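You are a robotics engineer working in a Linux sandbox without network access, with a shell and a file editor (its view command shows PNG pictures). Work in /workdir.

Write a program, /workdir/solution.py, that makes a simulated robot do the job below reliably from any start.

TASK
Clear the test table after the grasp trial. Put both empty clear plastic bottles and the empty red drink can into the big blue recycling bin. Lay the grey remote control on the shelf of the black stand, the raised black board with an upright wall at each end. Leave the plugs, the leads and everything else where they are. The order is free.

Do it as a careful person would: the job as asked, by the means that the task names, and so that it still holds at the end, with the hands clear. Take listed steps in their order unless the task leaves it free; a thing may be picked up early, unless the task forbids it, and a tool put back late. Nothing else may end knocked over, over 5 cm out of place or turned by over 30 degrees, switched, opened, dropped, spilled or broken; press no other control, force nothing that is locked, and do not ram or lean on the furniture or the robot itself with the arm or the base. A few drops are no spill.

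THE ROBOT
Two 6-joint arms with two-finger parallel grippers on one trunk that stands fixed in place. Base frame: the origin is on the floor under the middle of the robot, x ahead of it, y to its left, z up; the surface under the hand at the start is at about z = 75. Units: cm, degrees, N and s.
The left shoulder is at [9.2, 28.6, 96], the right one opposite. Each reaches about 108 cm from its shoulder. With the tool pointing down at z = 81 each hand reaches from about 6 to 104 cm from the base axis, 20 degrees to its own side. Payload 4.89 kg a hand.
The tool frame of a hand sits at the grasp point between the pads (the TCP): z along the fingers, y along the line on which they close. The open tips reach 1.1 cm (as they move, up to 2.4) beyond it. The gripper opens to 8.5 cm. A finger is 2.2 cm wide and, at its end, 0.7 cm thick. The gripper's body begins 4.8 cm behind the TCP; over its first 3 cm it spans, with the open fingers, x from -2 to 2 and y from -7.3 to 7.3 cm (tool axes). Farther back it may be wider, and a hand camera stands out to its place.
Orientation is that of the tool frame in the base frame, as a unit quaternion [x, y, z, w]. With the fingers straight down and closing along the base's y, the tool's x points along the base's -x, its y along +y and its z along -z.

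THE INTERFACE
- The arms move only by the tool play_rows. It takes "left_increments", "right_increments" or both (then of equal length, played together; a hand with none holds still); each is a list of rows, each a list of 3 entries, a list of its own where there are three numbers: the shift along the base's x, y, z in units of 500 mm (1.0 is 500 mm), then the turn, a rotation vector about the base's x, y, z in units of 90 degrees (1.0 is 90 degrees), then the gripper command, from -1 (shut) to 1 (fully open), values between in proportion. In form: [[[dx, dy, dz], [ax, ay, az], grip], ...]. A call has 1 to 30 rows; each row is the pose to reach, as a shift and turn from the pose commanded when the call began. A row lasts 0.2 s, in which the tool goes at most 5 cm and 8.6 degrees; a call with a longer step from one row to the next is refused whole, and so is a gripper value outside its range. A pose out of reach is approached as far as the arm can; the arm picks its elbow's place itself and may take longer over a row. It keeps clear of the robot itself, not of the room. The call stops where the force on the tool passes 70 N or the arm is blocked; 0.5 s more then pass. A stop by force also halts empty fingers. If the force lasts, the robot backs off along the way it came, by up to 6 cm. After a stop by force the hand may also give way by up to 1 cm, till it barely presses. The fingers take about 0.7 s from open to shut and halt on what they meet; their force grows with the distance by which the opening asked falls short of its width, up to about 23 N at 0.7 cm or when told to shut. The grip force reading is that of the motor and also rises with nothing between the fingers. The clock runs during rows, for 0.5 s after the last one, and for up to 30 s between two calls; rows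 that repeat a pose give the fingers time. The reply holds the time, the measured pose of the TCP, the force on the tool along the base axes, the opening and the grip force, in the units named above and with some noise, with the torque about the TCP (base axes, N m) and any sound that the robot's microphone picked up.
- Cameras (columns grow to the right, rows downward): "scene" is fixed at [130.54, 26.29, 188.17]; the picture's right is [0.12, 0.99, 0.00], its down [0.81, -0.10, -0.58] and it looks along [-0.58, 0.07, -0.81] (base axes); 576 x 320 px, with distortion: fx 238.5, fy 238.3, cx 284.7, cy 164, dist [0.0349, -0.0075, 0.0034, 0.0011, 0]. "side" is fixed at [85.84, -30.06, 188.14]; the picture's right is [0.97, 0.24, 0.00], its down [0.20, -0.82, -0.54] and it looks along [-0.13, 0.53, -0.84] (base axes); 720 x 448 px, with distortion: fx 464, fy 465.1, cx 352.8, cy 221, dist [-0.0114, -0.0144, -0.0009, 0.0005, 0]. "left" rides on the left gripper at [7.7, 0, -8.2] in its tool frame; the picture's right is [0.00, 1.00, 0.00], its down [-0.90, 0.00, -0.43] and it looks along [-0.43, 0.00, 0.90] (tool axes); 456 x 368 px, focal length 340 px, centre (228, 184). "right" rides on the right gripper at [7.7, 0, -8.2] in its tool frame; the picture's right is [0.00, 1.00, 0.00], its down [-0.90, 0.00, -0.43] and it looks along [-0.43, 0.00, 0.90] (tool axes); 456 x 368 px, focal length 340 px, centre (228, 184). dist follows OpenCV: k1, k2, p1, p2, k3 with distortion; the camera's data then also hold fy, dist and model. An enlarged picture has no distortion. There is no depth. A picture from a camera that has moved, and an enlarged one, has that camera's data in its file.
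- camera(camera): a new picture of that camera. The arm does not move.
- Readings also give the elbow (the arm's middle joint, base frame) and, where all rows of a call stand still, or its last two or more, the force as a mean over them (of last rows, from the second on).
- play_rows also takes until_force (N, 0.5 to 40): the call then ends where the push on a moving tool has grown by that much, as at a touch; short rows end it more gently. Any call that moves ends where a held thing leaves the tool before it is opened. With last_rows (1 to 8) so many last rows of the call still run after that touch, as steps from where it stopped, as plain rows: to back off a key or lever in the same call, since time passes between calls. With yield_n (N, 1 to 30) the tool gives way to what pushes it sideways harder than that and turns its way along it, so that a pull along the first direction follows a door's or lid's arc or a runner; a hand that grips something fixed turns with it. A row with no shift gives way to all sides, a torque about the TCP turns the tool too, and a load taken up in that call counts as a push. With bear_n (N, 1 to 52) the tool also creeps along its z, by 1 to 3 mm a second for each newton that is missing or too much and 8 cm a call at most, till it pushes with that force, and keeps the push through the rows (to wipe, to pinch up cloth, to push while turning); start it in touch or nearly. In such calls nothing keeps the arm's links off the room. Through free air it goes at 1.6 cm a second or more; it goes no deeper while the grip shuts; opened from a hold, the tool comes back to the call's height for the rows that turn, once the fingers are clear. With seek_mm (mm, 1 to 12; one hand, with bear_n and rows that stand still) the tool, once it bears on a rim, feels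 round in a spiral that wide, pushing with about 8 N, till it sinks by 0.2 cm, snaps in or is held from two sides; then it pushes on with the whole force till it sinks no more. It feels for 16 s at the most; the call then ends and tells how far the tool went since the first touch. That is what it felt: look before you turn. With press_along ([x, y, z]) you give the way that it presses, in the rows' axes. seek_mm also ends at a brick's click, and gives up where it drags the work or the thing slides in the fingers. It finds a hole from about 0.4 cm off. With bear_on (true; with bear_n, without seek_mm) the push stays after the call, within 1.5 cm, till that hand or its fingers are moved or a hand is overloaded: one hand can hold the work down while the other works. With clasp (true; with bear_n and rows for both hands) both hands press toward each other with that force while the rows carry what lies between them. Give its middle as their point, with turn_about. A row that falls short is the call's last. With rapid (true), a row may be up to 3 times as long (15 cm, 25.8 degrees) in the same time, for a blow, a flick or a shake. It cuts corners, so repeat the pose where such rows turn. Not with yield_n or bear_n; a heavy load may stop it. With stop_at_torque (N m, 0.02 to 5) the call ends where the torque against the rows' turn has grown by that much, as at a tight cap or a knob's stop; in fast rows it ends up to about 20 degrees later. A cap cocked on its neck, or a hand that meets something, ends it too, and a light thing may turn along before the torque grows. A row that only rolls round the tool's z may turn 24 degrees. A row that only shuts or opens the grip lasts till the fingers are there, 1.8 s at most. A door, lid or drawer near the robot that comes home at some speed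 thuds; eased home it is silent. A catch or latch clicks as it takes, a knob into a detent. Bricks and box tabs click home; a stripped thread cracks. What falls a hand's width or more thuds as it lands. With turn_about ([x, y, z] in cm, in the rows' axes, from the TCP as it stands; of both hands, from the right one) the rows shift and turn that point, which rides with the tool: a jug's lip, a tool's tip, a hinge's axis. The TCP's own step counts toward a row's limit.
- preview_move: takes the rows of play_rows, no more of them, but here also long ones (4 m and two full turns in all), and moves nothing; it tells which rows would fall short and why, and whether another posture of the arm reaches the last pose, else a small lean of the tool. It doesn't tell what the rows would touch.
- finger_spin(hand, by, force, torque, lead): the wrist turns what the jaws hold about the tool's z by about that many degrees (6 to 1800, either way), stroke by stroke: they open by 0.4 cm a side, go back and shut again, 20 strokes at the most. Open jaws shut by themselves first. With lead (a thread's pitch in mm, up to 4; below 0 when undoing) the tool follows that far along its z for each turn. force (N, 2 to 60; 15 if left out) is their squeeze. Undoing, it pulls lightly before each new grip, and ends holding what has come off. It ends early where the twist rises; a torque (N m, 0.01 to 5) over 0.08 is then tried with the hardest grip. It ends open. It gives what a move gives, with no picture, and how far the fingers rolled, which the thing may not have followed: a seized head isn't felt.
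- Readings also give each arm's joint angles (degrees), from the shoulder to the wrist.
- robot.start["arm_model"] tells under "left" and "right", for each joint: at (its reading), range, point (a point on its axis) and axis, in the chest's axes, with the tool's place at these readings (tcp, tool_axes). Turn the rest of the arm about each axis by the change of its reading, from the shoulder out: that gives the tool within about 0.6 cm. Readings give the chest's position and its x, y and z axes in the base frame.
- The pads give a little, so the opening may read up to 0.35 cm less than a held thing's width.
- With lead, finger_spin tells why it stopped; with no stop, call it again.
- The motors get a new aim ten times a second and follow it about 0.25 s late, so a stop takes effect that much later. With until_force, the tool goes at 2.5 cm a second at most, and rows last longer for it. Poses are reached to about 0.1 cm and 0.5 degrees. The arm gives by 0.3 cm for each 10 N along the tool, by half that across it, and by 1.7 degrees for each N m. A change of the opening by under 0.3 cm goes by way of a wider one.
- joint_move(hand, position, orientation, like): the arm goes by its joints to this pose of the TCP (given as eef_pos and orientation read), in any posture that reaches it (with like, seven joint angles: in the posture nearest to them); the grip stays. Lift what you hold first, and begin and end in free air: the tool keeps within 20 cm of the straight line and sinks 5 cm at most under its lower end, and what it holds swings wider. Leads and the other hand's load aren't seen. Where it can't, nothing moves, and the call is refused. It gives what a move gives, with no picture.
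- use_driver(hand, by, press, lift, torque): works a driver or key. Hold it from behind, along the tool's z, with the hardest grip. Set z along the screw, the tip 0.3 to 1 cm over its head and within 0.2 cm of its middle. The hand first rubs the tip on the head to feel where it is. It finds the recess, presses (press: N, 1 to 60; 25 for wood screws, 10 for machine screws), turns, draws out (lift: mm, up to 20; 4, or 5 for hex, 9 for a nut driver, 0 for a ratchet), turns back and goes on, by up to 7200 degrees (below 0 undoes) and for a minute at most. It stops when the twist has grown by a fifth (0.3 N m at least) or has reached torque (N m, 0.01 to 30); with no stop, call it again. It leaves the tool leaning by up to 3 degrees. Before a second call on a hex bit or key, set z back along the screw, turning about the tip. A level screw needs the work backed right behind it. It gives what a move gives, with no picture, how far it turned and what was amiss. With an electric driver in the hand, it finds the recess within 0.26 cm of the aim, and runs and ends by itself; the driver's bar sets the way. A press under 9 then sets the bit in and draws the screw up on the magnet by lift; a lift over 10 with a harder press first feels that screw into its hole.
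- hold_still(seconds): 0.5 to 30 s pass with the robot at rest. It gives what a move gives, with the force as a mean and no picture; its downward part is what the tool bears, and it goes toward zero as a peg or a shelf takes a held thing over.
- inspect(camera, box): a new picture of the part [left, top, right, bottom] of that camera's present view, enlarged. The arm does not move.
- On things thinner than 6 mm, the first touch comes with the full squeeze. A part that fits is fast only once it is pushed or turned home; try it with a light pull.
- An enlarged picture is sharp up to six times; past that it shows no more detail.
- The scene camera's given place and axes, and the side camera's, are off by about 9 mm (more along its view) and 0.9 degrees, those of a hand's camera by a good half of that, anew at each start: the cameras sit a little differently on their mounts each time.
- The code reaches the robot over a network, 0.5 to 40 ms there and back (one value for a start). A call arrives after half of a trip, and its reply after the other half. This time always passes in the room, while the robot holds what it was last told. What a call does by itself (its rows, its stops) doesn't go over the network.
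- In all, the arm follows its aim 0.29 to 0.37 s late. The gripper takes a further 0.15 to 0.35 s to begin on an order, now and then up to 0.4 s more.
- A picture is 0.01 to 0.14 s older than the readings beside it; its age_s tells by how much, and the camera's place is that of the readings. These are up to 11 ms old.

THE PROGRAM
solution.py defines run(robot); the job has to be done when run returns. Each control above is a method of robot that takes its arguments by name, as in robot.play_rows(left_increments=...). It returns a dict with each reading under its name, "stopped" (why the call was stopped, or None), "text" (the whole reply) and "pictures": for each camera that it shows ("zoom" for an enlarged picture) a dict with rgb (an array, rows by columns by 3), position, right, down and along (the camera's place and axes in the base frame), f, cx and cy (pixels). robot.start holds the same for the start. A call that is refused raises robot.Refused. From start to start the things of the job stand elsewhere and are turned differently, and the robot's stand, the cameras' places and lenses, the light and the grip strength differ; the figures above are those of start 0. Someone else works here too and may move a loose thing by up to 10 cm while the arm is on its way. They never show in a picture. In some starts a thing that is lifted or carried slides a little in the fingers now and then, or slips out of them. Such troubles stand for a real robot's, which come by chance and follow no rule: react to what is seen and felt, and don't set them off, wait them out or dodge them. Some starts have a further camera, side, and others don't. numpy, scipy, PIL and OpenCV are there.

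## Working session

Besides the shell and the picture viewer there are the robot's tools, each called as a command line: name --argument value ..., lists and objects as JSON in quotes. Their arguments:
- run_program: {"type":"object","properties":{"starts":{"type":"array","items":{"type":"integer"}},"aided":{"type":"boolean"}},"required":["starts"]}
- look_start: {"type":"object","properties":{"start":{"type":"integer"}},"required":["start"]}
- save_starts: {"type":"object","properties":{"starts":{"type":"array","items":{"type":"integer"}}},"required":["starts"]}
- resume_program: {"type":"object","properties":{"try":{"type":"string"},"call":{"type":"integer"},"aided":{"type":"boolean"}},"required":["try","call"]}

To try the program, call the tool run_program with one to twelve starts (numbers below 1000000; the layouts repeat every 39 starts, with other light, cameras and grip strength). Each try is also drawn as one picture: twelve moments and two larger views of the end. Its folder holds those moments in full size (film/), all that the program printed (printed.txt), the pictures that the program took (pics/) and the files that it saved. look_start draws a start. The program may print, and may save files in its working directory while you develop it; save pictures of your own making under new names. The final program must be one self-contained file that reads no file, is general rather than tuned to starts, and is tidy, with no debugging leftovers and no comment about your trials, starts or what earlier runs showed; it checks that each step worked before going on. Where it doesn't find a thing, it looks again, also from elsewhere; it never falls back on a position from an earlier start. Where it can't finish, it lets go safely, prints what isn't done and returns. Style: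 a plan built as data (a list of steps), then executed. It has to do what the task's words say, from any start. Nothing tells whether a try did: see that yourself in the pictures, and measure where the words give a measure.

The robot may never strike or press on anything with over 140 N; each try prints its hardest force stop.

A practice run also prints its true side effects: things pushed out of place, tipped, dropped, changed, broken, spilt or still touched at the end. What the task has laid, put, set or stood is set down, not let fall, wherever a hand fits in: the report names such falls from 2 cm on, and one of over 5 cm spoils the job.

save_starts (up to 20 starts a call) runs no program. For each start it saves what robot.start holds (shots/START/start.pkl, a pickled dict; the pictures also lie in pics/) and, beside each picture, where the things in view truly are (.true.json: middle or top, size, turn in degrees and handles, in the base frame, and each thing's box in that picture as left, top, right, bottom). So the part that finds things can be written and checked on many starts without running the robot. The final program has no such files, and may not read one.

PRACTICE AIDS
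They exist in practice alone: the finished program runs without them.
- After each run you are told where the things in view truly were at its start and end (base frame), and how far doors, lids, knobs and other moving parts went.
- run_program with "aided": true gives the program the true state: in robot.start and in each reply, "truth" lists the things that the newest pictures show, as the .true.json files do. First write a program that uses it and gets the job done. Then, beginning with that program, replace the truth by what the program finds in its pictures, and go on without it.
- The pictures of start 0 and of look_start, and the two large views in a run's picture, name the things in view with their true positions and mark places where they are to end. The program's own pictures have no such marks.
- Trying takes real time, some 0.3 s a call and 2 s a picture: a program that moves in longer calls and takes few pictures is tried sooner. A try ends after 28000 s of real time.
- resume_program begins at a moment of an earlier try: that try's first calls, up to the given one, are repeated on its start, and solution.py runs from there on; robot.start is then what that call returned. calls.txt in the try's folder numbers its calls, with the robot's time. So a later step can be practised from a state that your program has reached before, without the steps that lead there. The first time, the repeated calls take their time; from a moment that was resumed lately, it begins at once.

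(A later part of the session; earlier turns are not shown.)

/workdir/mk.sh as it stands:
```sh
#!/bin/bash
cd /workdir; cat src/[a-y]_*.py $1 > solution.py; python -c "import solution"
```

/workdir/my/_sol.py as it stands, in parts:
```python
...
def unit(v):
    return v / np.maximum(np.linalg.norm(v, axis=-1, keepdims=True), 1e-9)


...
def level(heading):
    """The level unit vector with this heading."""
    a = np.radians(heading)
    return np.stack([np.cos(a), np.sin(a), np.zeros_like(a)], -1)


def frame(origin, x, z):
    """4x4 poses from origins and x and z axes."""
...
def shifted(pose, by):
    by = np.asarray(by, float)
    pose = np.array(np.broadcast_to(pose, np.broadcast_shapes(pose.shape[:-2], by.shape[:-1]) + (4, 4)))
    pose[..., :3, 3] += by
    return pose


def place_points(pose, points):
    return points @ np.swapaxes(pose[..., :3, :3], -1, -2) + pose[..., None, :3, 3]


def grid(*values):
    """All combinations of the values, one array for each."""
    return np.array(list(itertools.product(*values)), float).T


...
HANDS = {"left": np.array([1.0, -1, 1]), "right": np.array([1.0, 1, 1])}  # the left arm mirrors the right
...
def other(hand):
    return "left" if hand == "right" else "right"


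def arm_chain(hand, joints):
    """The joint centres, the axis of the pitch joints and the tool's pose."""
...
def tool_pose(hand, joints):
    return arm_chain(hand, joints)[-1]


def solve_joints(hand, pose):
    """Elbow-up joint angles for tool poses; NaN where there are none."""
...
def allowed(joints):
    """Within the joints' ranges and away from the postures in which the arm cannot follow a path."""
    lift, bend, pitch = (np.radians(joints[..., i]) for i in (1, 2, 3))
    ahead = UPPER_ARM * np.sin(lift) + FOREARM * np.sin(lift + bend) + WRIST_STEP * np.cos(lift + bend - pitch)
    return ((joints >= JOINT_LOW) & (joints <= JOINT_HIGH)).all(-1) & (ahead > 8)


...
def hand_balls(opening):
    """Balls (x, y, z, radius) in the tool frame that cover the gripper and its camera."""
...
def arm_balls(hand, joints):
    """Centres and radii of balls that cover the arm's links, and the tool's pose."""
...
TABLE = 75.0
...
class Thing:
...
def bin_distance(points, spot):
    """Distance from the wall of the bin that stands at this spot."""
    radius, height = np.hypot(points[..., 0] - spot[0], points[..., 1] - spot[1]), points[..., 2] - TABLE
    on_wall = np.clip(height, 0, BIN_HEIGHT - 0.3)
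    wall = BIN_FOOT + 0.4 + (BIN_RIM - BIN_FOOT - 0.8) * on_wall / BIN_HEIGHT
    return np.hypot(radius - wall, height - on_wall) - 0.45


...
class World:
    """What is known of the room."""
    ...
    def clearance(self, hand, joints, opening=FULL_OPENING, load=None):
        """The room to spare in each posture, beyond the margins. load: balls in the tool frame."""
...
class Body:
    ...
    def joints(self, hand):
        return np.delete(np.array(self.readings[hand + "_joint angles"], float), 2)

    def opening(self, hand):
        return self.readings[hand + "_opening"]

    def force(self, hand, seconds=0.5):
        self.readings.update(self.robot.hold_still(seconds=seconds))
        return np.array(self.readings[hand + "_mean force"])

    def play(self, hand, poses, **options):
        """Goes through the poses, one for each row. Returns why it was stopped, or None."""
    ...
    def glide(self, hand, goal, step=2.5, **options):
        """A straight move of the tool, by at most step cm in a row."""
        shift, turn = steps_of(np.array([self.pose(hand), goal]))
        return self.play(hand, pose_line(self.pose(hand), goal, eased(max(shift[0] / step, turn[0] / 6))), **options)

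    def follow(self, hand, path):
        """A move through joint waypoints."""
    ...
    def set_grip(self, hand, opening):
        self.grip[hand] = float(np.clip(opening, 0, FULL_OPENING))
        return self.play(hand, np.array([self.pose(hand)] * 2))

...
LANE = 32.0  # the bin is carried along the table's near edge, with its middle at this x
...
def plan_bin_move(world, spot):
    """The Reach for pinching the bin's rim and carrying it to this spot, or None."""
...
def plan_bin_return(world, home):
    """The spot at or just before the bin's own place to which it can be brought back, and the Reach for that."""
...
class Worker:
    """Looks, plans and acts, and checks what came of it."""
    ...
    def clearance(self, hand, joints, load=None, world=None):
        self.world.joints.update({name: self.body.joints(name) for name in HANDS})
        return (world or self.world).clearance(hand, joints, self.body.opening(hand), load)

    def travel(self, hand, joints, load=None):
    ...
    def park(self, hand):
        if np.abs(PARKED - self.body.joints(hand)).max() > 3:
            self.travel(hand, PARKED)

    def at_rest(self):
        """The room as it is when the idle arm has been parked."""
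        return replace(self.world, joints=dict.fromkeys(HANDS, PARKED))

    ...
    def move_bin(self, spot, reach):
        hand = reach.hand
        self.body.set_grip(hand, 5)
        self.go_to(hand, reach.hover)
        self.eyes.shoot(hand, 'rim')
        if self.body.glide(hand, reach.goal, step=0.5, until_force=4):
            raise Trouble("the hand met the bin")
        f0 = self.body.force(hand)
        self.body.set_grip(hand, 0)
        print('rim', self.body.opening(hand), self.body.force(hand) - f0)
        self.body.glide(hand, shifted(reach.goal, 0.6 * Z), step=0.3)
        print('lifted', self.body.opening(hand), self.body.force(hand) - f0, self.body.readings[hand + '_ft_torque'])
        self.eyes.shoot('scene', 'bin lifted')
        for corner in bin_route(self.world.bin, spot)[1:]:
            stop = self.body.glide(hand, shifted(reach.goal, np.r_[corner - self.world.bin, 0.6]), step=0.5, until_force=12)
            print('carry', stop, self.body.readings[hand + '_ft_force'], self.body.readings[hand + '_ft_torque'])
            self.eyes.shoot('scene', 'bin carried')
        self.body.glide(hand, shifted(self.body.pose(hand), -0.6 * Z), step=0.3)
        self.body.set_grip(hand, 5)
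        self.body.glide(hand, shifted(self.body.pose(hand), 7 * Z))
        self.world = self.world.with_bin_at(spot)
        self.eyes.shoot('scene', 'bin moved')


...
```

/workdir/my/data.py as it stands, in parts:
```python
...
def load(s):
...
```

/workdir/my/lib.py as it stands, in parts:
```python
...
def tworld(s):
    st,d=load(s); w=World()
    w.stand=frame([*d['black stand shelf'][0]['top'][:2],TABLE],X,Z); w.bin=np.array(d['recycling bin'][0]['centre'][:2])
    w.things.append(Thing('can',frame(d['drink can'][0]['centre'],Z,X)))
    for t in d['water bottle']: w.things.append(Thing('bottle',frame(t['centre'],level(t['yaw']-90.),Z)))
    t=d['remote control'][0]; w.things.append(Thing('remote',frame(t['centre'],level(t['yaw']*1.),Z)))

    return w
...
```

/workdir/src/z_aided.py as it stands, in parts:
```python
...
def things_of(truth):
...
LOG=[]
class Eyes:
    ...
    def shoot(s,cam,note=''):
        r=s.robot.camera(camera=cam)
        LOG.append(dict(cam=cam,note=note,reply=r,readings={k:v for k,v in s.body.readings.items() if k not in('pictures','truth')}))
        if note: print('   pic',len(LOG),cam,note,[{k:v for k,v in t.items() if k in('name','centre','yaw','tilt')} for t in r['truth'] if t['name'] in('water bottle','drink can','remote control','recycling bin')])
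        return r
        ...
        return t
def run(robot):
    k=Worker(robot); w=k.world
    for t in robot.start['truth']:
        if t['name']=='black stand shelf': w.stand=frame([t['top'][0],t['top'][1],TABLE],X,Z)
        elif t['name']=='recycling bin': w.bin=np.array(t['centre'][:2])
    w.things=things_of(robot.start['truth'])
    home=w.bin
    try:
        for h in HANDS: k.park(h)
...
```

View /workdir/my/m.png

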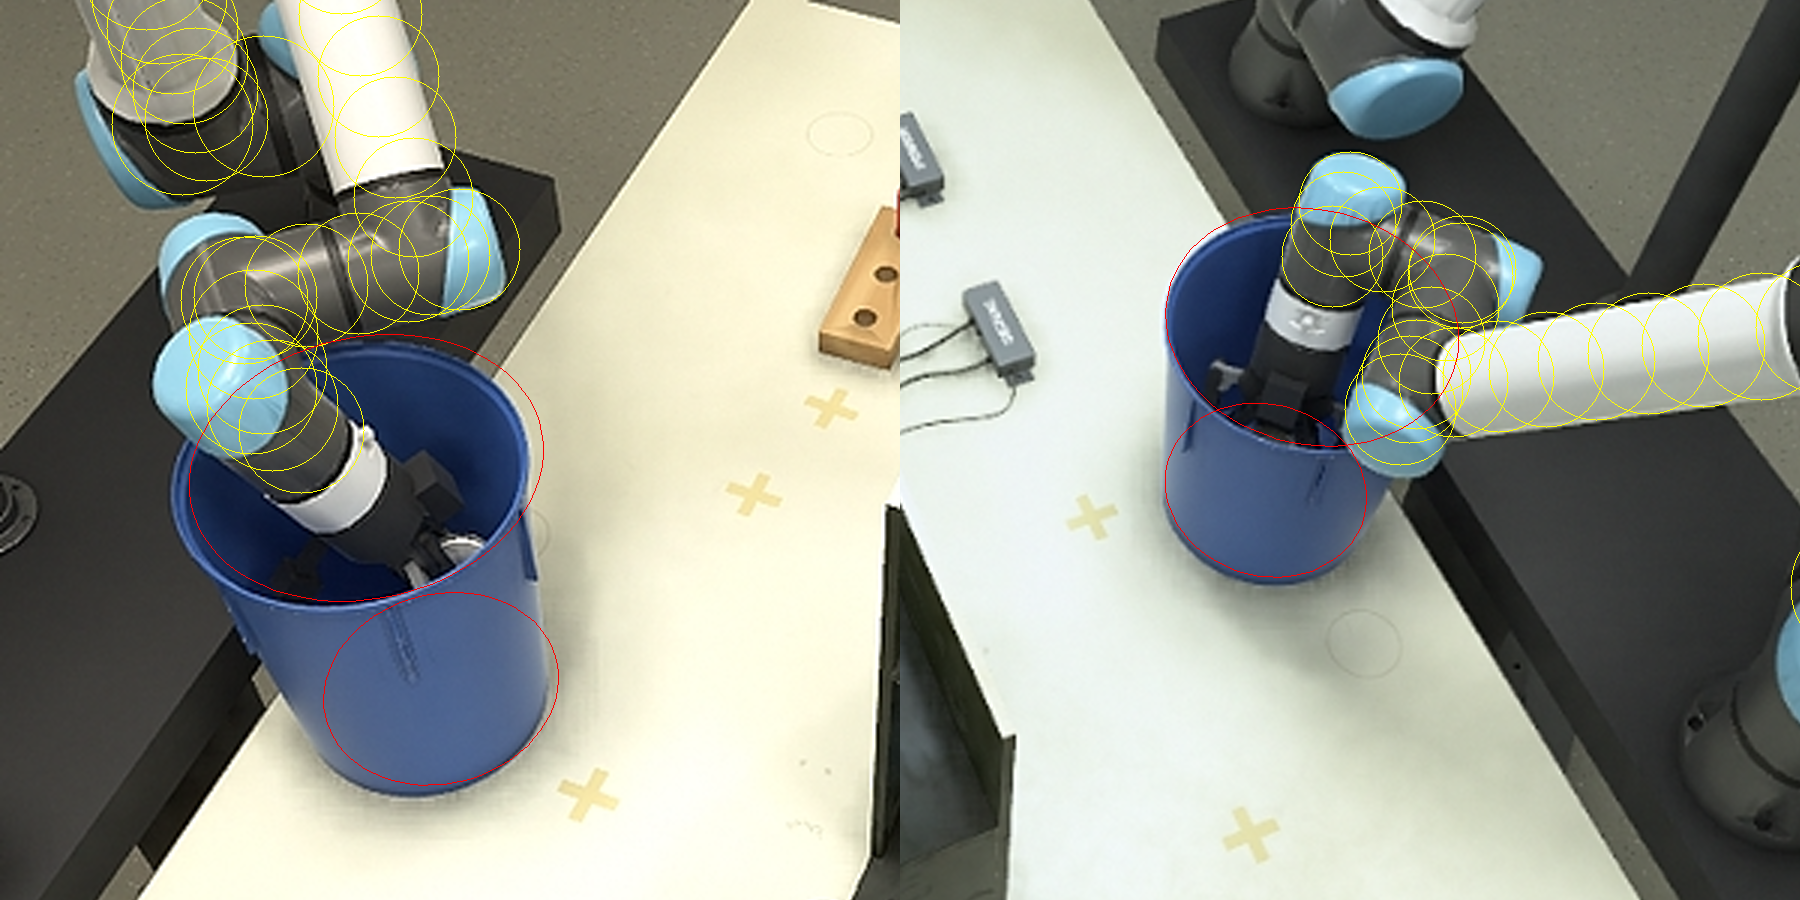

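```bash
cd /workdir; python - <<'E'
s=open('src/z_aided.py').read()
a=s.index('def run(robot)')
open('my/z_common.py','w').write(s[:a].replace("if note: print('   pic',len(LOG),cam,note,[{k:v for k,v in t.items() if k in('name','centre','yaw','tilt')} for t in r['truth'] if t['name'] in('water bottle','drink can','remote control','recycling bin')])","if note: print('   pic',len(LOG),cam,note,' '.join(f\"{t['name'].split()[-1]}{t['centre']}{t['yaw']:.0f}/{t['tilt']}\".replace(' ','') for t in r['truth'] if t['name'] in('water bottle','drink can','remote control','recycling bin')))")+'''
def setup(robot):
    k=Worker(robot); w=k.world
    tr=k.eyes.shoot('scene','setup')['truth']
    for t in tr:
        if t['name']=='black stand shelf': w.stand=frame([t['top'][0],t['top'][1],TABLE],X,Z)
        elif t['name']=='recycling bin': w.bin=np.array(t['centre'][:2])
    w.things=things_of(tr)
    for h in HANDS: k.body.grip[h]=k.body.opening(h)
    return k
''')
open('my/z_run.py','w').write(s[a:])
E
cat > my/z_bin.py <<'E'
def run(robot):
    k=setup(robot)
    spot=np.array([LANE,k.world.bin[1]-24]); home=k.world.bin
    k.move_bin(spot,plan_bin_move(k.at_rest(),spot))
    k.move_bin(*plan_bin_return(k.at_rest(),home))
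    pickle.dump(LOG,open('log.pkl','wb'))
E
./mk.sh "my/z_common.py my/z_bin.py"
```

```text
(no output)
```

resume_program --try "007_start1" --call 66 --aided true

```text
start 1: the program ran to its end; ended at 234 s after 45 calls; force stops 0; side effects: none; picture: runs/009_start1/film.png
truly, at the start (base frame, cm): water bottle middle [69.4, -34.9, 78.1], turned -121.0 degrees; recycling bin middle [31.2, 0.8, 88.5], turned 160.0 degrees; water bottle middle [83.1, -19.7, 78.1], turned -21.0 degrees; drink can middle [61.3, 21.8, 81.1], turned 5.0 degrees; remote control middle [106.9, -31.2, 75.9], turned -103.0 degrees; black stand shelf top [96.8, 14.8, 100.6], turned -90.0 degrees
truly, at the end (base frame, cm): water bottle middle [25.8, 1.5, 85.5], turned -85.0 degrees; recycling bin middle [31.1, 0.8, 88.5], turned 169.0 degrees; water bottle middle [83.1, -19.7, 78.1], turned -21.0 degrees; drink can middle [34.8, 4.9, 81.5], turned 65.0 degrees; remote control middle [106.9, -31.2, 75.9], turned -103.0 degrees; black stand shelf top [96.8, 14.8, 100.6], turned -90.0 degrees; bottle cap middle [25.8, 1.5, 95.4], turned -85.0 degrees
truly, parts that move: rail carriage slides from 0 (shut) to 90 (open) mm: 0 at the start, 0 to 0 on the way, 0 at the end
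,-19.7,78.1]-21/90 can[35.4,3.7,81.5]52/0 control[106.9,-31.2,75.9]-103/0
   pic 2 left rim bottle[26.1,2.2,85.5]-94/0 bin[31.2,0.8,88.5]160/0 bottle[83.1,-19.7,78.1]-21/90 can[35.4,3.7,81.5]52/0 control[106.9,-31.2,75.9]-103/0
rim 0.76 [0.3  0.91 0.15]
lifted 0.76 [-0.26 -0.63 -1.91] [-0.1, 0.11, -0.04]
   pic 3 scene bin lifted bottle[26.8,2.2,85.8]-89/2 bin[32.0,1.1,88.8]164/2 bottle[83.1,-19.7,78.1]-21/90 can[36.3,4.8,81.9]59/2 control[106.9,-31.2,75.9]-103/0
carry None [-0.4, -1.8, -1.9] [-0.01, 0.15, -0.08]
   pic 4 scene bin carried bottle[27.5,2.4,85.9]-90/2 bin[32.6,1.2,88.8]164/2 bottle[83.1,-19.7,78.1]-21/90 can[37.0,4.9,82.0]58/2 control[106.9,-31.2,75.9]-103/0
carry None [0.8, 0.2, 0.2] [-0.18, -0.06, 0.03]
   pic 5 scene bin carried bottle[27.4,-21.6,85.9]-90/2 bin[32.6,-22.8,88.8]164/2 bottle[83.1,-19.7,78.1]-21/90 can[37.0,-19.2,82.0]58/2 control[106.9,-31.2,75.9]-103/0
carry None [0.2, -0.3, -1.1] [-0.17, -0.03, 0.02]
   pic 6 scene bin carried bottle[27.4,-21.7,85.9]-89/2 bin[32.6,-22.8,88.8]164/2 bottle[83.1,-19.7,78.1]-21/90 can[36.9,-19.1,81.9]59/2 control[106.9,-31.2,75.9]-103/0
   pic 7 scene bin moved bottle[27.5,-22.1,85.5]-89/0 bin[32.7,-23.1,88.5]164/0 bottle[83.1,-19.7,78.1]-21/90 can[37.1,-19.7,81.5]59/0 control[106.9,-31.2,75.9]-103/0
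   pic 8 right rim bottle[27.5,-22.1,85.5]-89/0 bin[32.7,-23.1,88.5]164/0 bottle[83.1,-19.7,78.1]-21/90 can[37.1,-19.7,81.5]59/0 control[106.9,-31.2,75.9]-103/0
rim 0.63 [-0.31 -0.49  0.26]
lifted 0.63 [-0.08  0.36 -2.  ] [0.0, -0.05, 0.01]
   pic 9 scene bin lifted bottle[26.6,-22.9,85.7]-85/1 bin[31.9,-23.5,88.7]169/1 bottle[83.1,-19.7,78.1]-21/90 can[35.6,-19.6,81.6]65/1 control[106.9,-31.2,75.9]-103/0
carry None [-0.8, 0.6, -2.8] [-0.03, -0.02, 0.01]
   pic 10 scene bin carried bottle[26.6,-23.0,85.8]-85/1 bin[31.9,-23.6,88.7]169/1 bottle[83.1,-19.7,78.1]-21/90 can[35.6,-19.7,81.6]65/1 control[106.9,-31.2,75.9]-103/0
carry None [0.8, -0.4, 0.5] [0.1, -0.1, 0.01]
   pic 11 scene bin carried bottle[26.6,1.0,85.8]-85/1 bin[31.9,0.4,88.7]169/1 bottle[83.1,-19.7,78.1]-21/90 can[35.6,4.3,81.6]65/1 control[106.9,-31.2,75.9]-103/0
carry None [0.8, -0.4, -1.1] [0.09, -0.19, -0.12]
   pic 12 scene bin carried bottle[25.8,1.1,85.8]-85/1 bin[31.1,0.5,88.7]169/1 bottle[83.1,-19.7,78.1]-21/90 can[34.8,4.4,81.6]65/1 control[106.9,-31.2,75.9]-103/0
   pic 13 scene bin moved bottle[25.8,1.5,85.5]-85/0 bin[31.1,0.8,88.5]169/0 bottle[83.1,-19.7,78.1]-21/90 can[34.8,4.9,81.5]65/0 control[106.9,-31.2,75.9]-103/0
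```

```bash
cd /workdir; cat > my/z_feel.py <<'E'
ARMN=['sh']*2+['upper']*13+['elbow']*4+['fore']*10+['foreend']+['w1a','w1b','w1c','w1d','w1e']+['w2a','w2b','w2c','w2d']+['w3']*2
def run(robot):
    global ARM_MARGIN
    k=setup(robot); rng=np.random.default_rng(5); home=np.array([36.,-6]); out=[]
    w=k.world; h='right'
    targets=['foreend','w1a','w2a','w2d','fore','upper','w1c','foreend','w1a','w3','fore','w2a','foreend','w1a','upper','fore','w1a','w2a','foreend','w1a']
    for name in targets:
        idx=[i for i,n in enumerate(ARMN) if n==name]
        found=None
        for _ in range(40):
            q=rng.uniform([-30,-20,30,-50,25,-60],[90,85,155,210,155,60],(6000,6)); q=q[allowed(q)]
            L,R,T=arm_balls(h,q); d=bin_distance(L,w.bin)-R
            j=d.argmin(1); m=d.min(1); P=L[np.arange(len(q)),j]
            rad=np.linalg.norm(P[:,:2]-w.bin,axis=1); dirn=unit(np.c_[w.bin-P[:,:2],np.zeros(len(q))])
            ok=np.isin(j,idx)&(m>5)&(m<7)&(P[:,2]<(103 if name!='fore' else 106))&(rad>14)
            if np.linalg.norm(home-w.bin)>2.5: ok&=dirn[:,:2]@(home-w.bin)>0
            for i in np.flatnonzero(ok)[:30]:
                s=np.linspace(0,m[i]+0.5,6); qs=solve_joints(h,shifted(T[i],np.outer(s,dirn[i])))
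                if np.isnan(qs).any() or np.abs(qs[0]-q[i]).max()>1 or np.abs(np.diff(qs,axis=0)).max()>8: continue
                if replace(k.at_rest(),bin=None).clearance(h,qs).min()<3.5 or k.at_rest().clearance(h,qs[:1])[0]<3.4: continue
                L2,_,T2=arm_balls(h,qs[-1]); d2=bin_distance(L2,w.bin)-R
                hb=hand_balls(8.5)
                if d2.argmin() not in idx or abs(d2.min())>1.2 or (bin_distance(place_points(T2,hb[:,:3]),w.bin)-hb[:,3]).min()<2: continue
                found=(q[i],T2,T[i]); break
            if found: break
        if not found: print(name,'none'); continue
        ARM_MARGIN=5.0
        try: k.travel(h,found[0])
        except Trouble as e: print(name,e); ARM_MARGIN=1.5; continue
        ARM_MARGIN=1.5
        b0=[t for t in robot.camera(camera='scene')['truth'] if t['name']=='recycling bin'][0]
        stop=k.body.glide(h,found[1],step=0.6); q=k.body.joints(h)
        b=[t for t in robot.camera(camera='scene')['truth'] if t['name']=='recycling bin'][0]
        k.body.glide(h,found[2],step=2)
        b2=[t for t in robot.camera(camera='scene')['truth'] if t['name']=='recycling bin'][0]
        L,R,T=arm_balls(h,q); d=bin_distance(L,np.array(b['centre'][:2]))-R; j=d.argmin()
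        print(name,'moved %.1f'%np.linalg.norm(np.subtract(b['centre'],b0['centre'])),'tilt',b['tilt'],'excess %.1f'%d.min(),ARMN[j],q,b['centre'],stop and stop[:60])
        out.append((q,b0,b)); w.bin=np.array(b2['centre'][:2])
    pickle.dump(out,open('feel.pkl','wb'))
E
./mk.sh "my/z_common.py my/z_feel.py"
```

```text
(no output)
```

resume_program --try "007_start1" --call 2 --aided true

```text
start 1: the program ran to its end; ended at 6 s after 1 calls; force stops 0; side effects: none; picture: runs/010_start1/film.png
truly, at the start (base frame, cm): water bottle middle [69.4, -34.9, 78.1], turned -121.0 degrees; recycling bin middle [31.2, 0.8, 88.5], turned 160.0 degrees; water bottle middle [83.1, -19.7, 78.1], turned -21.0 degrees; drink can middle [61.3, 21.8, 81.1], turned 5.0 degrees; remote control middle [106.9, -31.2, 75.9], turned -103.0 degrees; black stand shelf top [96.8, 14.8, 100.6], turned -90.0 degrees
truly, at the end (base frame, cm): water bottle middle [69.4, -34.9, 78.1], turned -121.0 degrees; recycling bin middle [31.2, 0.8, 88.5], turned 160.0 degrees; water bottle middle [83.1, -19.7, 78.1], turned -21.0 degrees; drink can middle [61.3, 21.8, 81.1], turned 5.0 degrees; remote control middle [106.9, -31.2, 75.9], turned -103.0 degrees; black stand shelf top [96.8, 14.8, 100.6], turned -90.0 degrees
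   pic 1 scene setup bottle[69.4,-34.9,78.1]-121/90 bin[31.2,0.8,88.5]160/0 bottle[83.1,-19.7,78.1]-21/90 can[61.3,21.8,81.1]5/0 control[106.9,-31.2,75.9]-103/0
foreend none
w1a none
w2a none
w2d none
fore none
upper none
w1c none
foreend none
w1a none
w3 none
fore none
w2a none
foreend none
w1a none
upper none
fore none
w1a none
w2a none
foreend none
w1a none
```

```bash
cd /workdir/my; python - <<'E'
from lib import *
w=tworld(1); rng=np.random.default_rng(0); h='right'
q=rng.uniform([-30,-20,30,-50,25,-60],[90,85,155,210,155,60],(6000,6)); q=q[allowed(q)]
print(np.percentile(w.clearance(h,q),[10,50,75,90,99]))
L,R,T=arm_balls(h,q); d=bin_distance(L,w.bin)-R
j=d.argmin(1); m=d.min(1); P=L[np.arange(len(q)),j]
ok=(m>5)&(m<7); print(ok.sum(),(ok&(P[:,2]<103)).sum(), np.bincount(j[ok&(P[:,2]<103)],minlength=41))
print(len(ARMN),L.shape)
E
```

```text
[-16.21257438  -4.31117435   2.52199805   8.41116601  12.3797596 ]
273 113 [ 0  0  0  0  0  0  0  0  0  0  0  7  3  0  0  0  0  0  3  3 10  1  4  2
  1  2  2  0  0  0 24  1  1  0  0 21  0  0  1 17 10]
41 (5873, 41, 3)
```

```bash
cd /workdir; sed -i 's/home=np.array(\[36.,-6\])/home=np.array([36.,0])/; s/if np.linalg.norm(home-w.bin)>2.5: ok&=dirn\[:,:2\]@(home-w.bin)>0/ok\&=(np.abs(w.bin+3*dirn[:,:2]-home)<(6,16)).all(1)/' my/z_feel.py; sed -i "s/for name in targets:/for n,name in enumerate(targets):\n        h='right' if w.bin[1]<3 else 'left'; k.park(other(h))/" my/z_feel.py; ./mk.sh "my/z_common.py my/z_feel.py"; grep -n "home\|park" my/z_feel.py
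```

```text
4:    k=setup(robot); rng=np.random.default_rng(5); home=np.array([36.,0]); out=[]
8:        h='right' if w.bin[1]<3 else 'left'; k.park(other(h))
17:            ok&=(np.abs(w.bin+3*dirn[:,:2]-home)<(6,16)).all(1)
```

resume_program --try "007_start1" --call 2 --aided true

```text
start 1: the program ran to its end; ended at 86 s after 25 calls; force stops 0; side effects: none; picture: runs/011_start1/film.png
truly, at the start (base frame, cm): water bottle middle [69.4, -34.9, 78.1], turned -121.0 degrees; recycling bin middle [31.2, 0.8, 88.5], turned 160.0 degrees; water bottle middle [83.1, -19.7, 78.1], turned -21.0 degrees; drink can middle [61.3, 21.8, 81.1], turned 5.0 degrees; remote control middle [106.9, -31.2, 75.9], turned -103.0 degrees; black stand shelf top [96.8, 14.8, 100.6], turned -90.0 degrees
truly, at the end (base frame, cm): water bottle middle [69.4, -34.9, 78.1], turned -121.0 degrees; recycling bin middle [31.2, 1.6, 88.5], turned 161.0 degrees; water bottle middle [83.1, -19.7, 78.1], turned -21.0 degrees; drink can middle [61.3, 21.8, 81.1], turned 5.0 degrees; remote control middle [106.9, -31.2, 75.9], turned -103.0 degrees; black stand shelf top [96.8, 14.8, 100.6], turned -90.0 degrees; gripper cable middle [68.8, -16.5, 75.8]; switch lead middle [69.0, -10.4, 75.4]; earth lead middle [66.0, -22.6, 75.3]; serial cable middle [72.3, -13.6, 76.7]; bottle cap middle [61.0, -29.8, 78.1], turned -121.0 degrees; test plug middle [64.0, -28.8, 75.5], turned -128.0 degrees; test plug middle [63.7, -36.3, 75.5], turned 100.0 degrees; bottle cap middle [79.7, -28.9, 78.1], turned -21.0 degrees; long test lead middle [95.4, -15.9, 75.9]; power unit cable middle [66.4, -54.0, 77.5]
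truly, parts that move: rail carriage slides from 0 (shut) to 90 (open) mm: 0 at the start, 0 to 0 on the way, 0 at the end
   pic 1 scene setup bottle[69.4,-34.9,78.1]-121/90 bin[31.2,0.8,88.5]160/0 bottle[83.1,-19.7,78.1]-21/90 can[61.3,21.8,81.1]5/0 control[106.9,-31.2,75.9]-103/0
foreend none
w1a none
w2a moved 0.0 tilt 0 excess 0.5 w2a [ 22.1  25.1 123.4 194.8 124.9  33.4] [31.2, 0.8, 88.5] None
w2d none
fore none
upper none
w1c none
foreend none
w1a none
w3 moved 0.8 tilt 0 excess 0.3 w3 [ 22.7  21.8 132.7  83.8 138.9 -16. ] [31.2, 1.6, 88.5] None
fore none
w2a moved 0.0 tilt 0 excess 0.9 w2a [ 22.6  26.9 121.6 169.4  98.   47.7] [31.2, 1.6, 88.5] None
foreend none
w1a none
upper none
fore none
w1a none
w2a moved 0.0 tilt 0 excess 0.7 w2a [ 23.   23.7 123.7 176.   90.9 -52.8] [31.2, 1.6, 88.5] None
foreend none
w1a none
```

```bash
cd /workdir; cat > my/z_feel.py <<'E'
ARMN=['sh']*2+['upper']*13+['elbow']*4+['fore']*10+['foreend']+['w1a','w1b','w1c','w1d','w1e']+['w2a','w2b','w2c','w2d']+['w3']*2
def probe(w,name,rng,home):
    idx=[i for i,n in enumerate(ARMN) if n==name or (name=='foreend' and n in('w1a','w1b'))]
    for n in range(150):
        h=('left','right')[n%2]
        q=rng.uniform([-30,0,30,-55,25,-60],[90,100,155,210,155,60],(4000,6)); q=q[allowed(q)]
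        L,R,T=arm_balls(h,q); d=bin_distance(L,w.bin)-R
        j=idx[0]+d[:,idx].argmin(1) if name!='foreend' else np.full(len(q),idx[0]); P=L[np.arange(len(q)),j]; m=d[:,idx].min(1)
        rad=np.linalg.norm(P[:,:2]-w.bin,axis=1); dirn=unit(np.c_[w.bin-P[:,:2],np.zeros(len(q))])
        ok=(m>4.2)&(m<7)&(d.min(1)>4.2)&(P[:,2]<104)&(rad>14)&(np.abs(w.bin+3*dirn[:,:2]-home)<(7,20)).all(1)
        for i in np.flatnonzero(ok)[:30]:
            s=np.linspace(0,m[i]+0.5,6); qs=solve_joints(h,shifted(T[i],np.outer(s,dirn[i])))
            if np.isnan(qs).any() or np.abs(qs[0]-q[i]).max()>1 or np.abs(np.diff(qs,axis=0)).max()>8: continue
            if replace(w,bin=None).clearance(h,qs).min()<2.7 or w.clearance(h,qs[:1])[0]<2.7: continue
            L2,_,T2=arm_balls(h,qs[-1]); d2=bin_distance(L2,w.bin)-R
            hb=hand_balls(8.5)
            if d2.argmin() not in idx or abs(d2.min())>1.5 or (bin_distance(place_points(T2,hb[:,:3]),w.bin)-hb[:,3]).min()<1.5: continue
            return h,q[i],T2,T[i]
def run(robot):
    global ARM_MARGIN
    k=setup(robot); rng=np.random.default_rng(5); home=np.array([36.,0]); out=[]
    w=k.world
    for name in ['foreend','w2d','fore','upper','w1c','foreend','fore','foreend','upper','fore','foreend','elbow','foreend','fore','w1d','foreend']:
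        found=probe(k.at_rest(),name,rng,home)
        if not found: print(name,'none'); continue
        h=found[0]; found=found[1:]; k.park(other(h))
        ARM_MARGIN=4.2
        try: k.travel(h,found[0])
        except Trouble as e: print(name,e); ARM_MARGIN=1.5; continue
        ARM_MARGIN=1.5
        b0=[t for t in robot.camera(camera='scene')['truth'] if t['name']=='recycling bin'][0]
        stop=k.body.glide(h,found[1],step=0.6); q=k.body.joints(h)
        b=[t for t in robot.camera(camera='scene')['truth'] if t['name']=='recycling bin'][0]
        k.body.glide(h,found[2],step=2)
        b2=[t for t in robot.camera(camera='scene')['truth'] if t['name']=='recycling bin'][0]
        L,R,T=arm_balls(h,q); d=bin_distance(L,np.array(b['centre'][:2]))-R; j=d.argmin()
        print(name,h,'moved %.1f'%np.linalg.norm(np.subtract(b['centre'],b0['centre'])),'tilt',b['tilt'],'excess %.1f'%d.min(),ARMN[j],q,b['centre'],stop and stop[:60])
        out.append((h,q,b0,b)); w.bin=np.array(b2['centre'][:2])
    pickle.dump(out,open('feel.pkl','wb'))
E
./mk.sh "my/z_common.py my/z_feel.py"; cd my; export OMP_NUM_THREADS=1; python - <<'E'
import sys; sys.path.insert(0,'..')
import lib, solution as S, numpy as np, time
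w0=lib.tworld(1); w=S.World(stand=w0.stand,bin=w0.bin,things=[S.Thing(t.kind,t.pose) for t in w0.things]); rng=np.random.default_rng(1)
for n in ['foreend','w2d','fore','upper','w1c','elbow']:
    t=time.time(); r=S.probe(w,n,rng,np.array([36.,0])); print(n,r and (r[0],r[1].round()),time.time()-t)
E
```

```text
foreend None 10.302229881286621
w2d ('right', array([ 55.,   1., 137.,  63., 148., -28.])) 1.1979289054870605
fore None 12.016216039657593
upper None 8.665506362915039
w1c None 2.8323519229888916
elbow None 10.565800189971924
```

```bash
cd /workdir/my; export OMP_NUM_THREADS=1; python - <<'E'
from lib import *
import collections
w=tworld(1); rng=np.random.default_rng(1); home=np.array([36.,0])
for b in ([31.2,.8],[33,-22.],[50,2]):
  w.bin=np.array(b); C=collections.Counter(); idx=[29,30,31]
  for n in range(60):
        h=('left','right')[n%2]
        q=rng.uniform([-30,0,30,-55,25,-60],[90,100,155,210,155,60],(4000,6)); q=q[allowed(q)]
        L,R,T=arm_balls(h,q); d=bin_distance(L,w.bin)-R
        P=L[:,29]; m=d[:,idx].min(1)
        rad=np.linalg.norm(P[:,:2]-w.bin,axis=1); dirn=unit(np.c_[w.bin-P[:,:2],np.zeros(len(q))])
        ok=(m>4.2)&(m<7)&(d.min(1)>4.2)&(P[:,2]<104)&(rad>14)
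        for i in np.flatnonzero(ok)[:30]:
            s=np.linspace(0,m[i]+0.5,6); qs=solve_joints(h,shifted(T[i],np.outer(s,dirn[i])))
            if np.isnan(qs).any() or np.abs(qs[0]-q[i]).max()>1 or np.abs(np.diff(qs,axis=0)).max()>8: C['ik']+=1; continue
            if replace(w,bin=None).clearance(h,qs).min()<2.7 or w.clearance(h,qs[:1])[0]<2.7: C['clr']+=1; continue
            L2,_,T2=arm_balls(h,qs[-1]); d2=bin_distance(L2,w.bin)-R
            hb=hand_balls(8.5)
            if d2.argmin() not in idx or abs(d2.min())>1.5 or (bin_distance(place_points(T2,hb[:,:3]),w.bin)-hb[:,3]).min()<1.5: C['end'+ARMN[d2.argmin()]]+=1; continue
            C['ok',h,tuple(dirn[i,:2].round(0))]+=1
  print(b,C)
E
```

```text
[31.2, 0.8] Counter({'clr': 1394, 'ik': 291})
[33, -22.0] Counter({'clr': 1332, 'ik': 315, ('ok', 'right', (np.float64(0.0), np.float64(-1.0))): 6, 'endw1': 2})
[50, 2] Counter({'clr': 1350, 'ik': 220, 'endw1': 10, ('ok', 'left', (np.float64(0.0), np.float64(1.0))): 7, ('ok', 'right', (np.float64(1.0), np.float64(0.0))): 5, ('ok', 'left', (np.float64(1.0), np.float64(-1.0))): 5, ('ok', 'left', (np.float64(1.0), np.float64(1.0))): 5, ('ok', 'right', (np.float64(0.0), np.float64(-1.0))): 4, ('ok', 'right', (np.float64(1.0), np.float64(-1.0))): 4, ('ok', 'left', (np.float64(1.0), np.float64(0.0))): 3, ('ok', 'right', (np.float64(1.0), np.float64(1.0))): 2})
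```

```bash
cd /workdir; python - <<'E'
s=open('my/z_feel.py').read()
s=s.replace("&(np.abs(w.bin+3*dirn[:,:2]-home)<(7,20)).all(1)","")
s=s.replace("home=np.array([36.,0])","home=np.array([47.,4])")
s=s.replace("    w=k.world\n","    global LANE; LANE=44.\n")
s=s.replace("        found=probe(k.at_rest(),name,rng,home)","        if np.linalg.norm(k.world.bin-home)>3.5:\n            k.move_bin(home,plan_bin_move(k.at_rest(),home)); k.body.set_grip('left',8.5); k.body.set_grip('right',8.5); k.world.bin=np.array([t for t in robot.camera(camera='scene')['truth'] if t['name']=='recycling bin'][0]['centre'][:2])\n        w=k.world\n        found=probe(k.at_rest(),name,rng,home)")
s=s.replace("['foreend','w2d','fore','upper','w1c','foreend','fore','foreend','upper','fore','foreend','elbow','foreend','fore','w1d','foreend']","['foreend','w2d','fore','foreend','w1c','foreend','fore','foreend','upper','foreend','foreend','fore','foreend']")
open('my/z_feel.py','w').write(s)
s=open('src/f_work.py').read()
import re
s=s.replace("        self.eyes.shoot('scene', 'bin lifted')\n","").replace("            self.eyes.shoot('scene', 'bin carried')\n","").replace("            print('carry', stop, self.body.readings[hand + '_ft_force'], self.body.readings[hand + '_ft_torque'])\n","")
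s=s.replace("        f0 = self.body.force(hand)\n","").replace("        print('rim', self.body.opening(hand), self.body.force(hand) - f0)\n","").replace("        print('lifted', self.body.opening(hand), self.body.force(hand) - f0, self.body.readings[hand + '_ft_torque'])\n","")
open('src/f_work.py','w').write(s)
E
./mk.sh "my/z_common.py my/z_feel.py"
```

```text
(no output)
```

resume_program --try "007_start1" --call 2 --aided true

```text
start 1: the program ran to its end; ended at 292 s after 115 calls; force stops 0; side effects: recycling was pushed out of place; picture: runs/012_start1/film.png
truly, at the start (base frame, cm): water bottle middle [69.4, -34.9, 78.1], turned -121.0 degrees; recycling bin middle [31.2, 0.8, 88.5], turned 160.0 degrees; water bottle middle [83.1, -19.7, 78.1], turned -21.0 degrees; drink can middle [61.3, 21.8, 81.1], turned 5.0 degrees; remote control middle [106.9, -31.2, 75.9], turned -103.0 degrees; black stand shelf top [96.8, 14.8, 100.6], turned -90.0 degrees
truly, at the end (base frame, cm): water bottle middle [69.4, -34.9, 78.1], turned -121.0 degrees; recycling bin middle [51.3, 1.4, 88.5], turned 168.0 degrees; water bottle middle [83.1, -19.7, 78.1], turned -21.0 degrees; drink can middle [61.3, 21.8, 81.1], turned 5.0 degrees; remote control middle [106.9, -31.2, 75.9], turned -103.0 degrees; black stand shelf top [96.8, 14.8, 100.6], turned -90.0 degrees; bottle cap middle [61.0, -29.8, 78.1], turned -121.0 degrees; test plug middle [64.0, -28.8, 75.5], turned -128.0 degrees; earth lead middle [66.0, -22.6, 75.3]; test plug middle [63.7, -36.3, 75.5], turned 100.0 degrees; gripper cable middle [68.8, -16.5, 75.8]; switch lead middle [69.0, -10.4, 75.4]; serial cable middle [72.3, -13.6, 76.7]
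truly, parts that move: rail carriage slides from 0 (shut) to 90 (open) mm: 0 at the start, 0 to 0 on the way, 0 at the end; arm supply main switch turns from 0 (shut) to 90 (open) degrees: 0 at the start, 0 to 0 on the way, 0 at the end; arm supply start button slides from 0 (shut) to 2 (open) mm: -0 at the start, -0 to -0 on the way, -0 at the end; red stop knob slides from 0 (shut) to 6 (open) mm: 0 at the start, 0 to 0 on the way, 0 at the end
   pic 1 scene setup bottle[69.4,-34.9,78.1]-121/90 bin[31.2,0.8,88.5]160/0 bottle[83.1,-19.7,78.1]-21/90 can[61.3,21.8,81.1]5/0 control[106.9,-31.2,75.9]-103/0
   pic 2 left rim bottle[69.4,-34.9,78.1]-121/90 bin[31.2,0.8,88.5]160/0 bottle[83.1,-19.7,78.1]-21/90 can[61.3,21.8,81.1]5/0 control[106.9,-31.2,75.9]-103/0
   pic 3 scene bin moved bottle[69.4,-34.9,78.1]-121/90 bin[47.6,3.9,88.5]163/0 bottle[83.1,-19.7,78.1]-21/90 can[61.3,21.8,81.1]5/0 control[106.9,-31.2,75.9]-103/0
foreend left moved 0.0 tilt 0 excess 0.8 w1a [ 54.7  25.5 117.1 179.8 109.1  42.3] [47.6, 3.9, 88.5] None
w2d left moved 0.0 tilt 0 excess -0.5 w2d [ 19.    9.8 135.9 130.  109.5  17.1] [47.6, 3.9, 88.5] None
fore left moved 0.0 tilt 0 excess 1.5 fore [ 59.8  75.6  35.8 177.   56.8 -49.9] [47.6, 3.9, 88.5] None
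foreend left moved 0.0 tilt 0 excess 0.8 w1a [ 55.6  32.5 117.1 181.5 109.4 -37.2] [47.6, 3.9, 88.5] None
w1c right moved 1.3 tilt 0 excess 0.8 w1c [ 42.8  35.4 111.3  39.6 104.3  21.1] [48.4, 4.9, 88.5] None
foreend left moved 0.0 tilt 0 excess -0.3 w1a [ 57.8  34.5 107.4  44.6 106.1 -34.5] [48.4, 4.9, 88.5] None
fore right moved 0.0 tilt 0 excess 1.1 fore [ 62.8  76.3  36.  165.6  62.5 -43.4] [48.4, 4.9, 88.5] None
foreend left moved 3.2 tilt 0 excess 1.9 w1b [ 38.   36.  118.7  -1.4  44.6 -18.3] [50.5, 2.5, 88.5] None
   pic 4 left rim bottle[69.4,-34.9,78.1]-121/90 bin[50.5,2.5,88.5]165/0 bottle[83.1,-19.7,78.1]-21/90 can[61.3,21.8,81.1]5/0 control[106.9,-31.2,75.9]-103/0
   pic 5 scene bin moved bottle[69.4,-34.9,78.1]-121/90 bin[47.8,4.1,88.5]169/0 bottle[83.1,-19.7,78.1]-21/90 can[61.3,21.8,81.1]5/0 control[106.9,-31.2,75.9]-103/0
upper none
foreend right moved 0.3 tilt 0 excess 0.7 w1a [ 56.6  32.2 109.3  37.  144.   46.8] [48.1, 4.1, 88.5] None
foreend left moved 2.5 tilt 0 excess 1.8 w1b [ 39.3  25.8 119.   52.8  24.8  49.4] [49.8, 2.2, 88.5] None
fore left moved 0.0 tilt 0 excess 1.1 fore [ 58.2  76.7  41.9 181.   87.7  21.6] [49.8, 2.2, 88.5] None
foreend left moved 1.7 tilt 0 excess 1.7 w1a [ 45.   35.8 116.1 190.1  62.7  43.5] [51.3, 1.4, 88.5] None
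```

```bash
cd /workdir/my; export OMP_NUM_THREADS=1; python - <<'E'
from lib import *
import pickle
D=[(h,q,np.array(b['centre'][:2]),np.linalg.norm(np.subtract(b['centre'],b0['centre']))>.15) for h,q,b0,b in pickle.load(open('../runs/012_start1/feel.pkl','rb'))]
D.append(('left',np.array([48.1,13.9,121.3,134.7,113.8,93.8]),np.array([31.2,.8]),True))
a,hh=grid(np.arange(0,360,1.),np.r_[np.arange(15,27,.5),27])
for h,q,b,moved in D:
    sh,el,wr,kn,side,tool=arm_chain(h,q); ax=unit(wr-el); nm=np.cross(side,ax); nm*=np.sign(nm[2])
    P=np.r_[b,TABLE]+(9.5+2.1*hh/27+.4*(hh>26))[:,None]*level(a)+hh[:,None]*Z
    Q=(P-wr)@np.c_[ax,side,nm]
    out=[]
    for e in (0,2,3.5):
        d=np.sqrt(np.maximum(Q[:,0]-e,0)**2+(Q[:,1]-.7)**2+Q[:,2]**2); out.append(f'e{e}: {d.min():.1f} at {Q[d.argmin()].round(1)}')
    d=np.hypot(Q[:,0],Q[:,2])+100*((Q[:,1]<-5)|(Q[:,1]>5)); out.append(f'cyl {d.min():.1f}')
    print(moved,*out,sep='  ')
E
```

```text
False  e0: 6.3 at [ 3.6 -3.6  2.7]  e2: 5.3 at [ 3.9 -3.2  3.1]  e3.5: 4.8 at [ 4.6 -2.8  3.2]  cyl 3.5
False  e0: 19.6 at [10.7 14.1  9.4]  e2: 18.5 at [10.8 13.8  9.7]  e3.5: 17.9 at [10.9 13.7  9.8]  cyl 111.0
False  e0: 5.5 at [-26.   -4.8   0.3]  e2: 5.5 at [-26.   -4.8   0.3]  e3.5: 5.5 at [-26.   -4.8   0.3]  cyl 23.8
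False  e0: 6.9 at [ 1.9 -4.4  4.2]  e2: 6.4 at [ 3.5 -4.1  3.9]  e3.5: 6.0 at [ 5.  -4.   3.5]  cyl 4.1
True  e0: 6.2 at [2.8 2.4 5.3]  e2: 5.3 at [4.5 2.3 4.4]  e3.5: 4.6 at [5.4 2.1 4. ]  cyl 5.6
False  e0: 5.9 at [ 0.1 -4.8  2.2]  e2: 5.9 at [ 0.2 -4.7  2.4]  e3.5: 5.9 at [ 3.8 -5.1  1.3]  cyl 1.9
False  e0: 5.7 at [-18.2  -4.9   0.4]  e2: 5.7 at [-18.2  -4.9   0.4]  e3.5: 5.7 at [-18.2  -4.9   0.4]  cyl 16.3
True  e0: 6.8 at [2.4 1.8 6.3]  e2: 6.1 at [4.2 1.8 5.6]  e3.5: 5.6 at [5.7 1.7 5.1]  cyl 6.6
True  e0: 6.0 at [ 2.5 -2.8  4.2]  e2: 5.3 at [ 3.  -2.5  4.2]  e3.5: 4.9 at [ 5.5 -2.4  3.3]  cyl 3.7
True  e0: 6.2 at [3.7 1.4 4.9]  e2: 5.1 at [4.1 1.5 4.6]  e3.5: 4.7 at [4.2 1.2 4.6]  cyl 6.0
False  e0: 5.7 at [-22.1  -5.    0.4]  e2: 5.7 at [-22.1  -5.    0.4]  e3.5: 5.7 at [-22.1  -5.    0.4]  cyl 20.8
True  e0: 6.7 at [ 2.5 -0.8  6. ]  e2: 6.0 at [ 4.4 -0.7  5.3]  e3.5: 5.4 at [ 5.8 -0.7  4.7]  cyl 6.3
True  e0: 7.5 at [ 5.6  1.1 -4.9]  e2: 6.0 at [ 6.   0.4 -4.5]  e3.5: 5.1 at [ 6.4 -0.1 -4.1]  cyl 7.4
```

```bash
cd /workdir; cat > my/z_feel2.py <<'E'
ARMN=['sh']*2+['upper']*13+['elbow']*4+['fore']*10+['foreend']+['w1a','w1b','w1c','w1d','w1e']+['w2a','w2b','w2c','w2d']+['w3']*2
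def run(robot):
    k=setup(robot); h='right'; out=[]
    def truebin(): return [t for t in robot.camera(camera='scene')['truth'] if t['name']=='recycling bin'][0]
    spot=np.array([32.,-15]); k.move_bin(spot,plan_bin_move(k.at_rest(),spot)); k.park('left')
    for lift,bend in((80,20),(72,30),(62,40),(45,60),(20,80)):
        b0=truebin(); k.world.bin=np.array(b0['centre'][:2])
        qs=np.array([[p,lift,bend,lift+bend+40,90,0.] for p in np.arange(-25,30,.25)])
        L,R,T=arm_balls(h,qs); d=(bin_distance(L,k.world.bin)-R).min(1)
        c=replace(k.at_rest(),bin=None).clearance(h,qs)
        if d.min()>0.2: print(lift,'never',d.min()); continue
        i1=np.argmax(d<0.2); i0=np.argmax(d<5)
        print('clear',c[i0:i1].min())
        if c[i0:i1].min()<1: continue
        k.travel(h,qs[i0]); stop=k.body.play(h,tool_pose(h,np.linspace(qs[i0],qs[i1],22))); q=k.body.joints(h); b=truebin()
        k.body.follow(h,[q,qs[i0]])
        L,R,T=arm_balls(h,q); d=bin_distance(L,np.array(b['centre'][:2]))-R; j=d.argmin()
        print(lift,'moved %.1f'%np.linalg.norm(np.subtract(b['centre'],b0['centre'])),'tilt',b['tilt'],'excess %.1f'%d.min(),ARMN[j],j,q,b['centre'],stop and stop[:60])
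E
./mk.sh "my/z_common.py my/z_feel2.py"
```

```text
(no output)
```

resume_program --try "007_start1" --call 2 --aided true

```text
start 1: the program ran to its end; ended at 38 s after 21 calls; force stops 0; side effects: recycling was pushed out of place; picture: runs/013_start1/film.png
truly, at the start (base frame, cm): water bottle middle [69.4, -34.9, 78.1], turned -121.0 degrees; recycling bin middle [31.2, 0.8, 88.5], turned 160.0 degrees; water bottle middle [83.1, -19.7, 78.1], turned -21.0 degrees; drink can middle [61.3, 21.8, 81.1], turned 5.0 degrees; remote control middle [106.9, -31.2, 75.9], turned -103.0 degrees; black stand shelf top [96.8, 14.8, 100.6], turned -90.0 degrees
truly, at the end (base frame, cm): water bottle middle [69.4, -34.9, 78.1], turned -121.0 degrees; recycling bin middle [32.5, -15.1, 88.5], turned 163.0 degrees; water bottle middle [83.1, -19.7, 78.1], turned -21.0 degrees; drink can middle [61.3, 21.8, 81.1], turned 5.0 degrees; remote control middle [106.9, -31.2, 75.9], turned -103.0 degrees; black stand shelf top [96.8, 14.8, 100.6], turned -90.0 degrees
   pic 1 scene setup bottle[69.4,-34.9,78.1]-121/90 bin[31.2,0.8,88.5]160/0 bottle[83.1,-19.7,78.1]-21/90 can[61.3,21.8,81.1]5/0 control[106.9,-31.2,75.9]-103/0
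   pic 2 left rim bottle[69.4,-34.9,78.1]-121/90 bin[31.2,0.8,88.5]160/0 bottle[83.1,-19.7,78.1]-21/90 can[61.3,21.8,81.1]5/0 control[106.9,-31.2,75.9]-103/0
   pic 3 scene bin moved bottle[69.4,-34.9,78.1]-121/90 bin[32.5,-15.1,88.5]163/0 bottle[83.1,-19.7,78.1]-21/90 can[61.3,21.8,81.1]5/0 control[106.9,-31.2,75.9]-103/0
clear -17.15627498626709
clear -15.861376953125
clear -13.602481079101562
45 never 4.44662158733274
20 never 5.8054607197911245
```

```bash
cd /workdir; python - <<'E'
s=open('my/z_feel2.py').read()
s=s.replace("for lift,bend in((80,20),(72,30),(62,40),(45,60),(20,80)):","rng=np.random.default_rng(0)\n    for lift in(78,70,62,56):")
s=s.replace("        qs=np.array([[p,lift,bend,lift+bend+40,90,0.] for p in np.arange(-25,30,.25)])\n","""        best=None
        for n in range(400):
            w3=rng.uniform([12,-50,30],[70,210,150])
            qs=np.array([[p,lift,*w3,0.] for p in np.arange(-25,30,2.)])
            if not allowed(qs[0]): continue
            L,R,T=arm_balls(h,qs); d=(bin_distance(L[:,:15],k.world.bin)-R[:15]).min(1)
            if d.min()>0.2: continue
            i1=np.argmax(d<0.2); i0=np.argmax(d<4)
            c=min(replace(k.at_rest(),bin=None).clearance(h,qs[i0:i1+1]).min(),(bin_distance(L[i0:i1+1,19:],k.world.bin)-R[19:]).min()-3)
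            if best is None or c>best[0]: best=(c,w3)
        if best is None: continue
        qs=np.array([[p,lift,*best[1],0.] for p in np.arange(-25,30,.25)])
""").replace("i0=np.argmax(d<5)","i0=np.argmax(d<4)")
open('my/z_feel2.py','w').write(s)
E
./mk.sh "my/z_common.py my/z_feel2.py"
```

```text
(no output)
```

resume_program --try "007_start1" --call 2 --aided true

```text
start 1: the program ran to its end; ended at 57 s after 24 calls; force stops 0; side effects: recycling was pushed out of place; picture: runs/014_start1/film.png
truly, at the start (base frame, cm): water bottle middle [69.4, -34.9, 78.1], turned -121.0 degrees; recycling bin middle [31.2, 0.8, 88.5], turned 160.0 degrees; water bottle middle [83.1, -19.7, 78.1], turned -21.0 degrees; drink can middle [61.3, 21.8, 81.1], turned 5.0 degrees; remote control middle [106.9, -31.2, 75.9], turned -103.0 degrees; black stand shelf top [96.8, 14.8, 100.6], turned -90.0 degrees
truly, at the end (base frame, cm): water bottle middle [69.4, -34.9, 78.1], turned -121.0 degrees; recycling bin middle [32.5, -15.1, 88.5], turned 163.0 degrees; water bottle middle [83.1, -19.7, 78.1], turned -21.0 degrees; drink can middle [61.3, 21.8, 81.1], turned 5.0 degrees; remote control middle [106.9, -31.2, 75.9], turned -103.0 degrees; black stand shelf top [96.8, 14.8, 100.6], turned -90.0 degrees; hub cable middle [105.4, -67.6, 114.7]; white cable middle [113.0, -67.3, 115.2]; thick hub lead middle [117.4, -67.3, 115.1]; grey hub lead middle [119.0, -65.7, 114.6]; console lead middle [123.4, -65.9, 114.2]; hanging white cable middle [89.1, -66.1, 104.2]; computer mouse middle [136.8, -72.7, 116.9], turned -102.0 degrees; computer power button middle [110.9, -91.1, 117.9], slid to -0.0 (shut 0.0, open 0.2);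 post lamp switch middle [109.0, -37.8, 171.3], slid to -0.0 (shut 0.0, open 0.2)
truly, parts that move: computer power button slides from 0 (shut) to 2 (open) mm: -0 at the start, -0 to -0 on the way, -0 at the end; post lamp switch slides from 0 (shut) to 2 (open) mm: -0 at the start, -0 to -0 on the way, -0 at the end
   pic 1 scene setup bottle[69.4,-34.9,78.1]-121/90 bin[31.2,0.8,88.5]160/0 bottle[83.1,-19.7,78.1]-21/90 can[61.3,21.8,81.1]5/0 control[106.9,-31.2,75.9]-103/0
   pic 2 left rim bottle[69.4,-34.9,78.1]-121/90 bin[31.2,0.8,88.5]160/0 bottle[83.1,-19.7,78.1]-21/90 can[61.3,21.8,81.1]5/0 control[106.9,-31.2,75.9]-103/0
   pic 3 scene bin moved bottle[69.4,-34.9,78.1]-121/90 bin[32.5,-15.1,88.5]163/0 bottle[83.1,-19.7,78.1]-21/90 can[61.3,21.8,81.1]5/0 control[106.9,-31.2,75.9]-103/0
clear -2.604427862167358
clear 0.4607312202453615
clear 3.2940830230712894
62 moved 0.0 tilt 0 excess 0.2 upper 8 [ -2.   62.   12.4 156.7  60.5   0. ] [32.5, -15.1, 88.5] None
```

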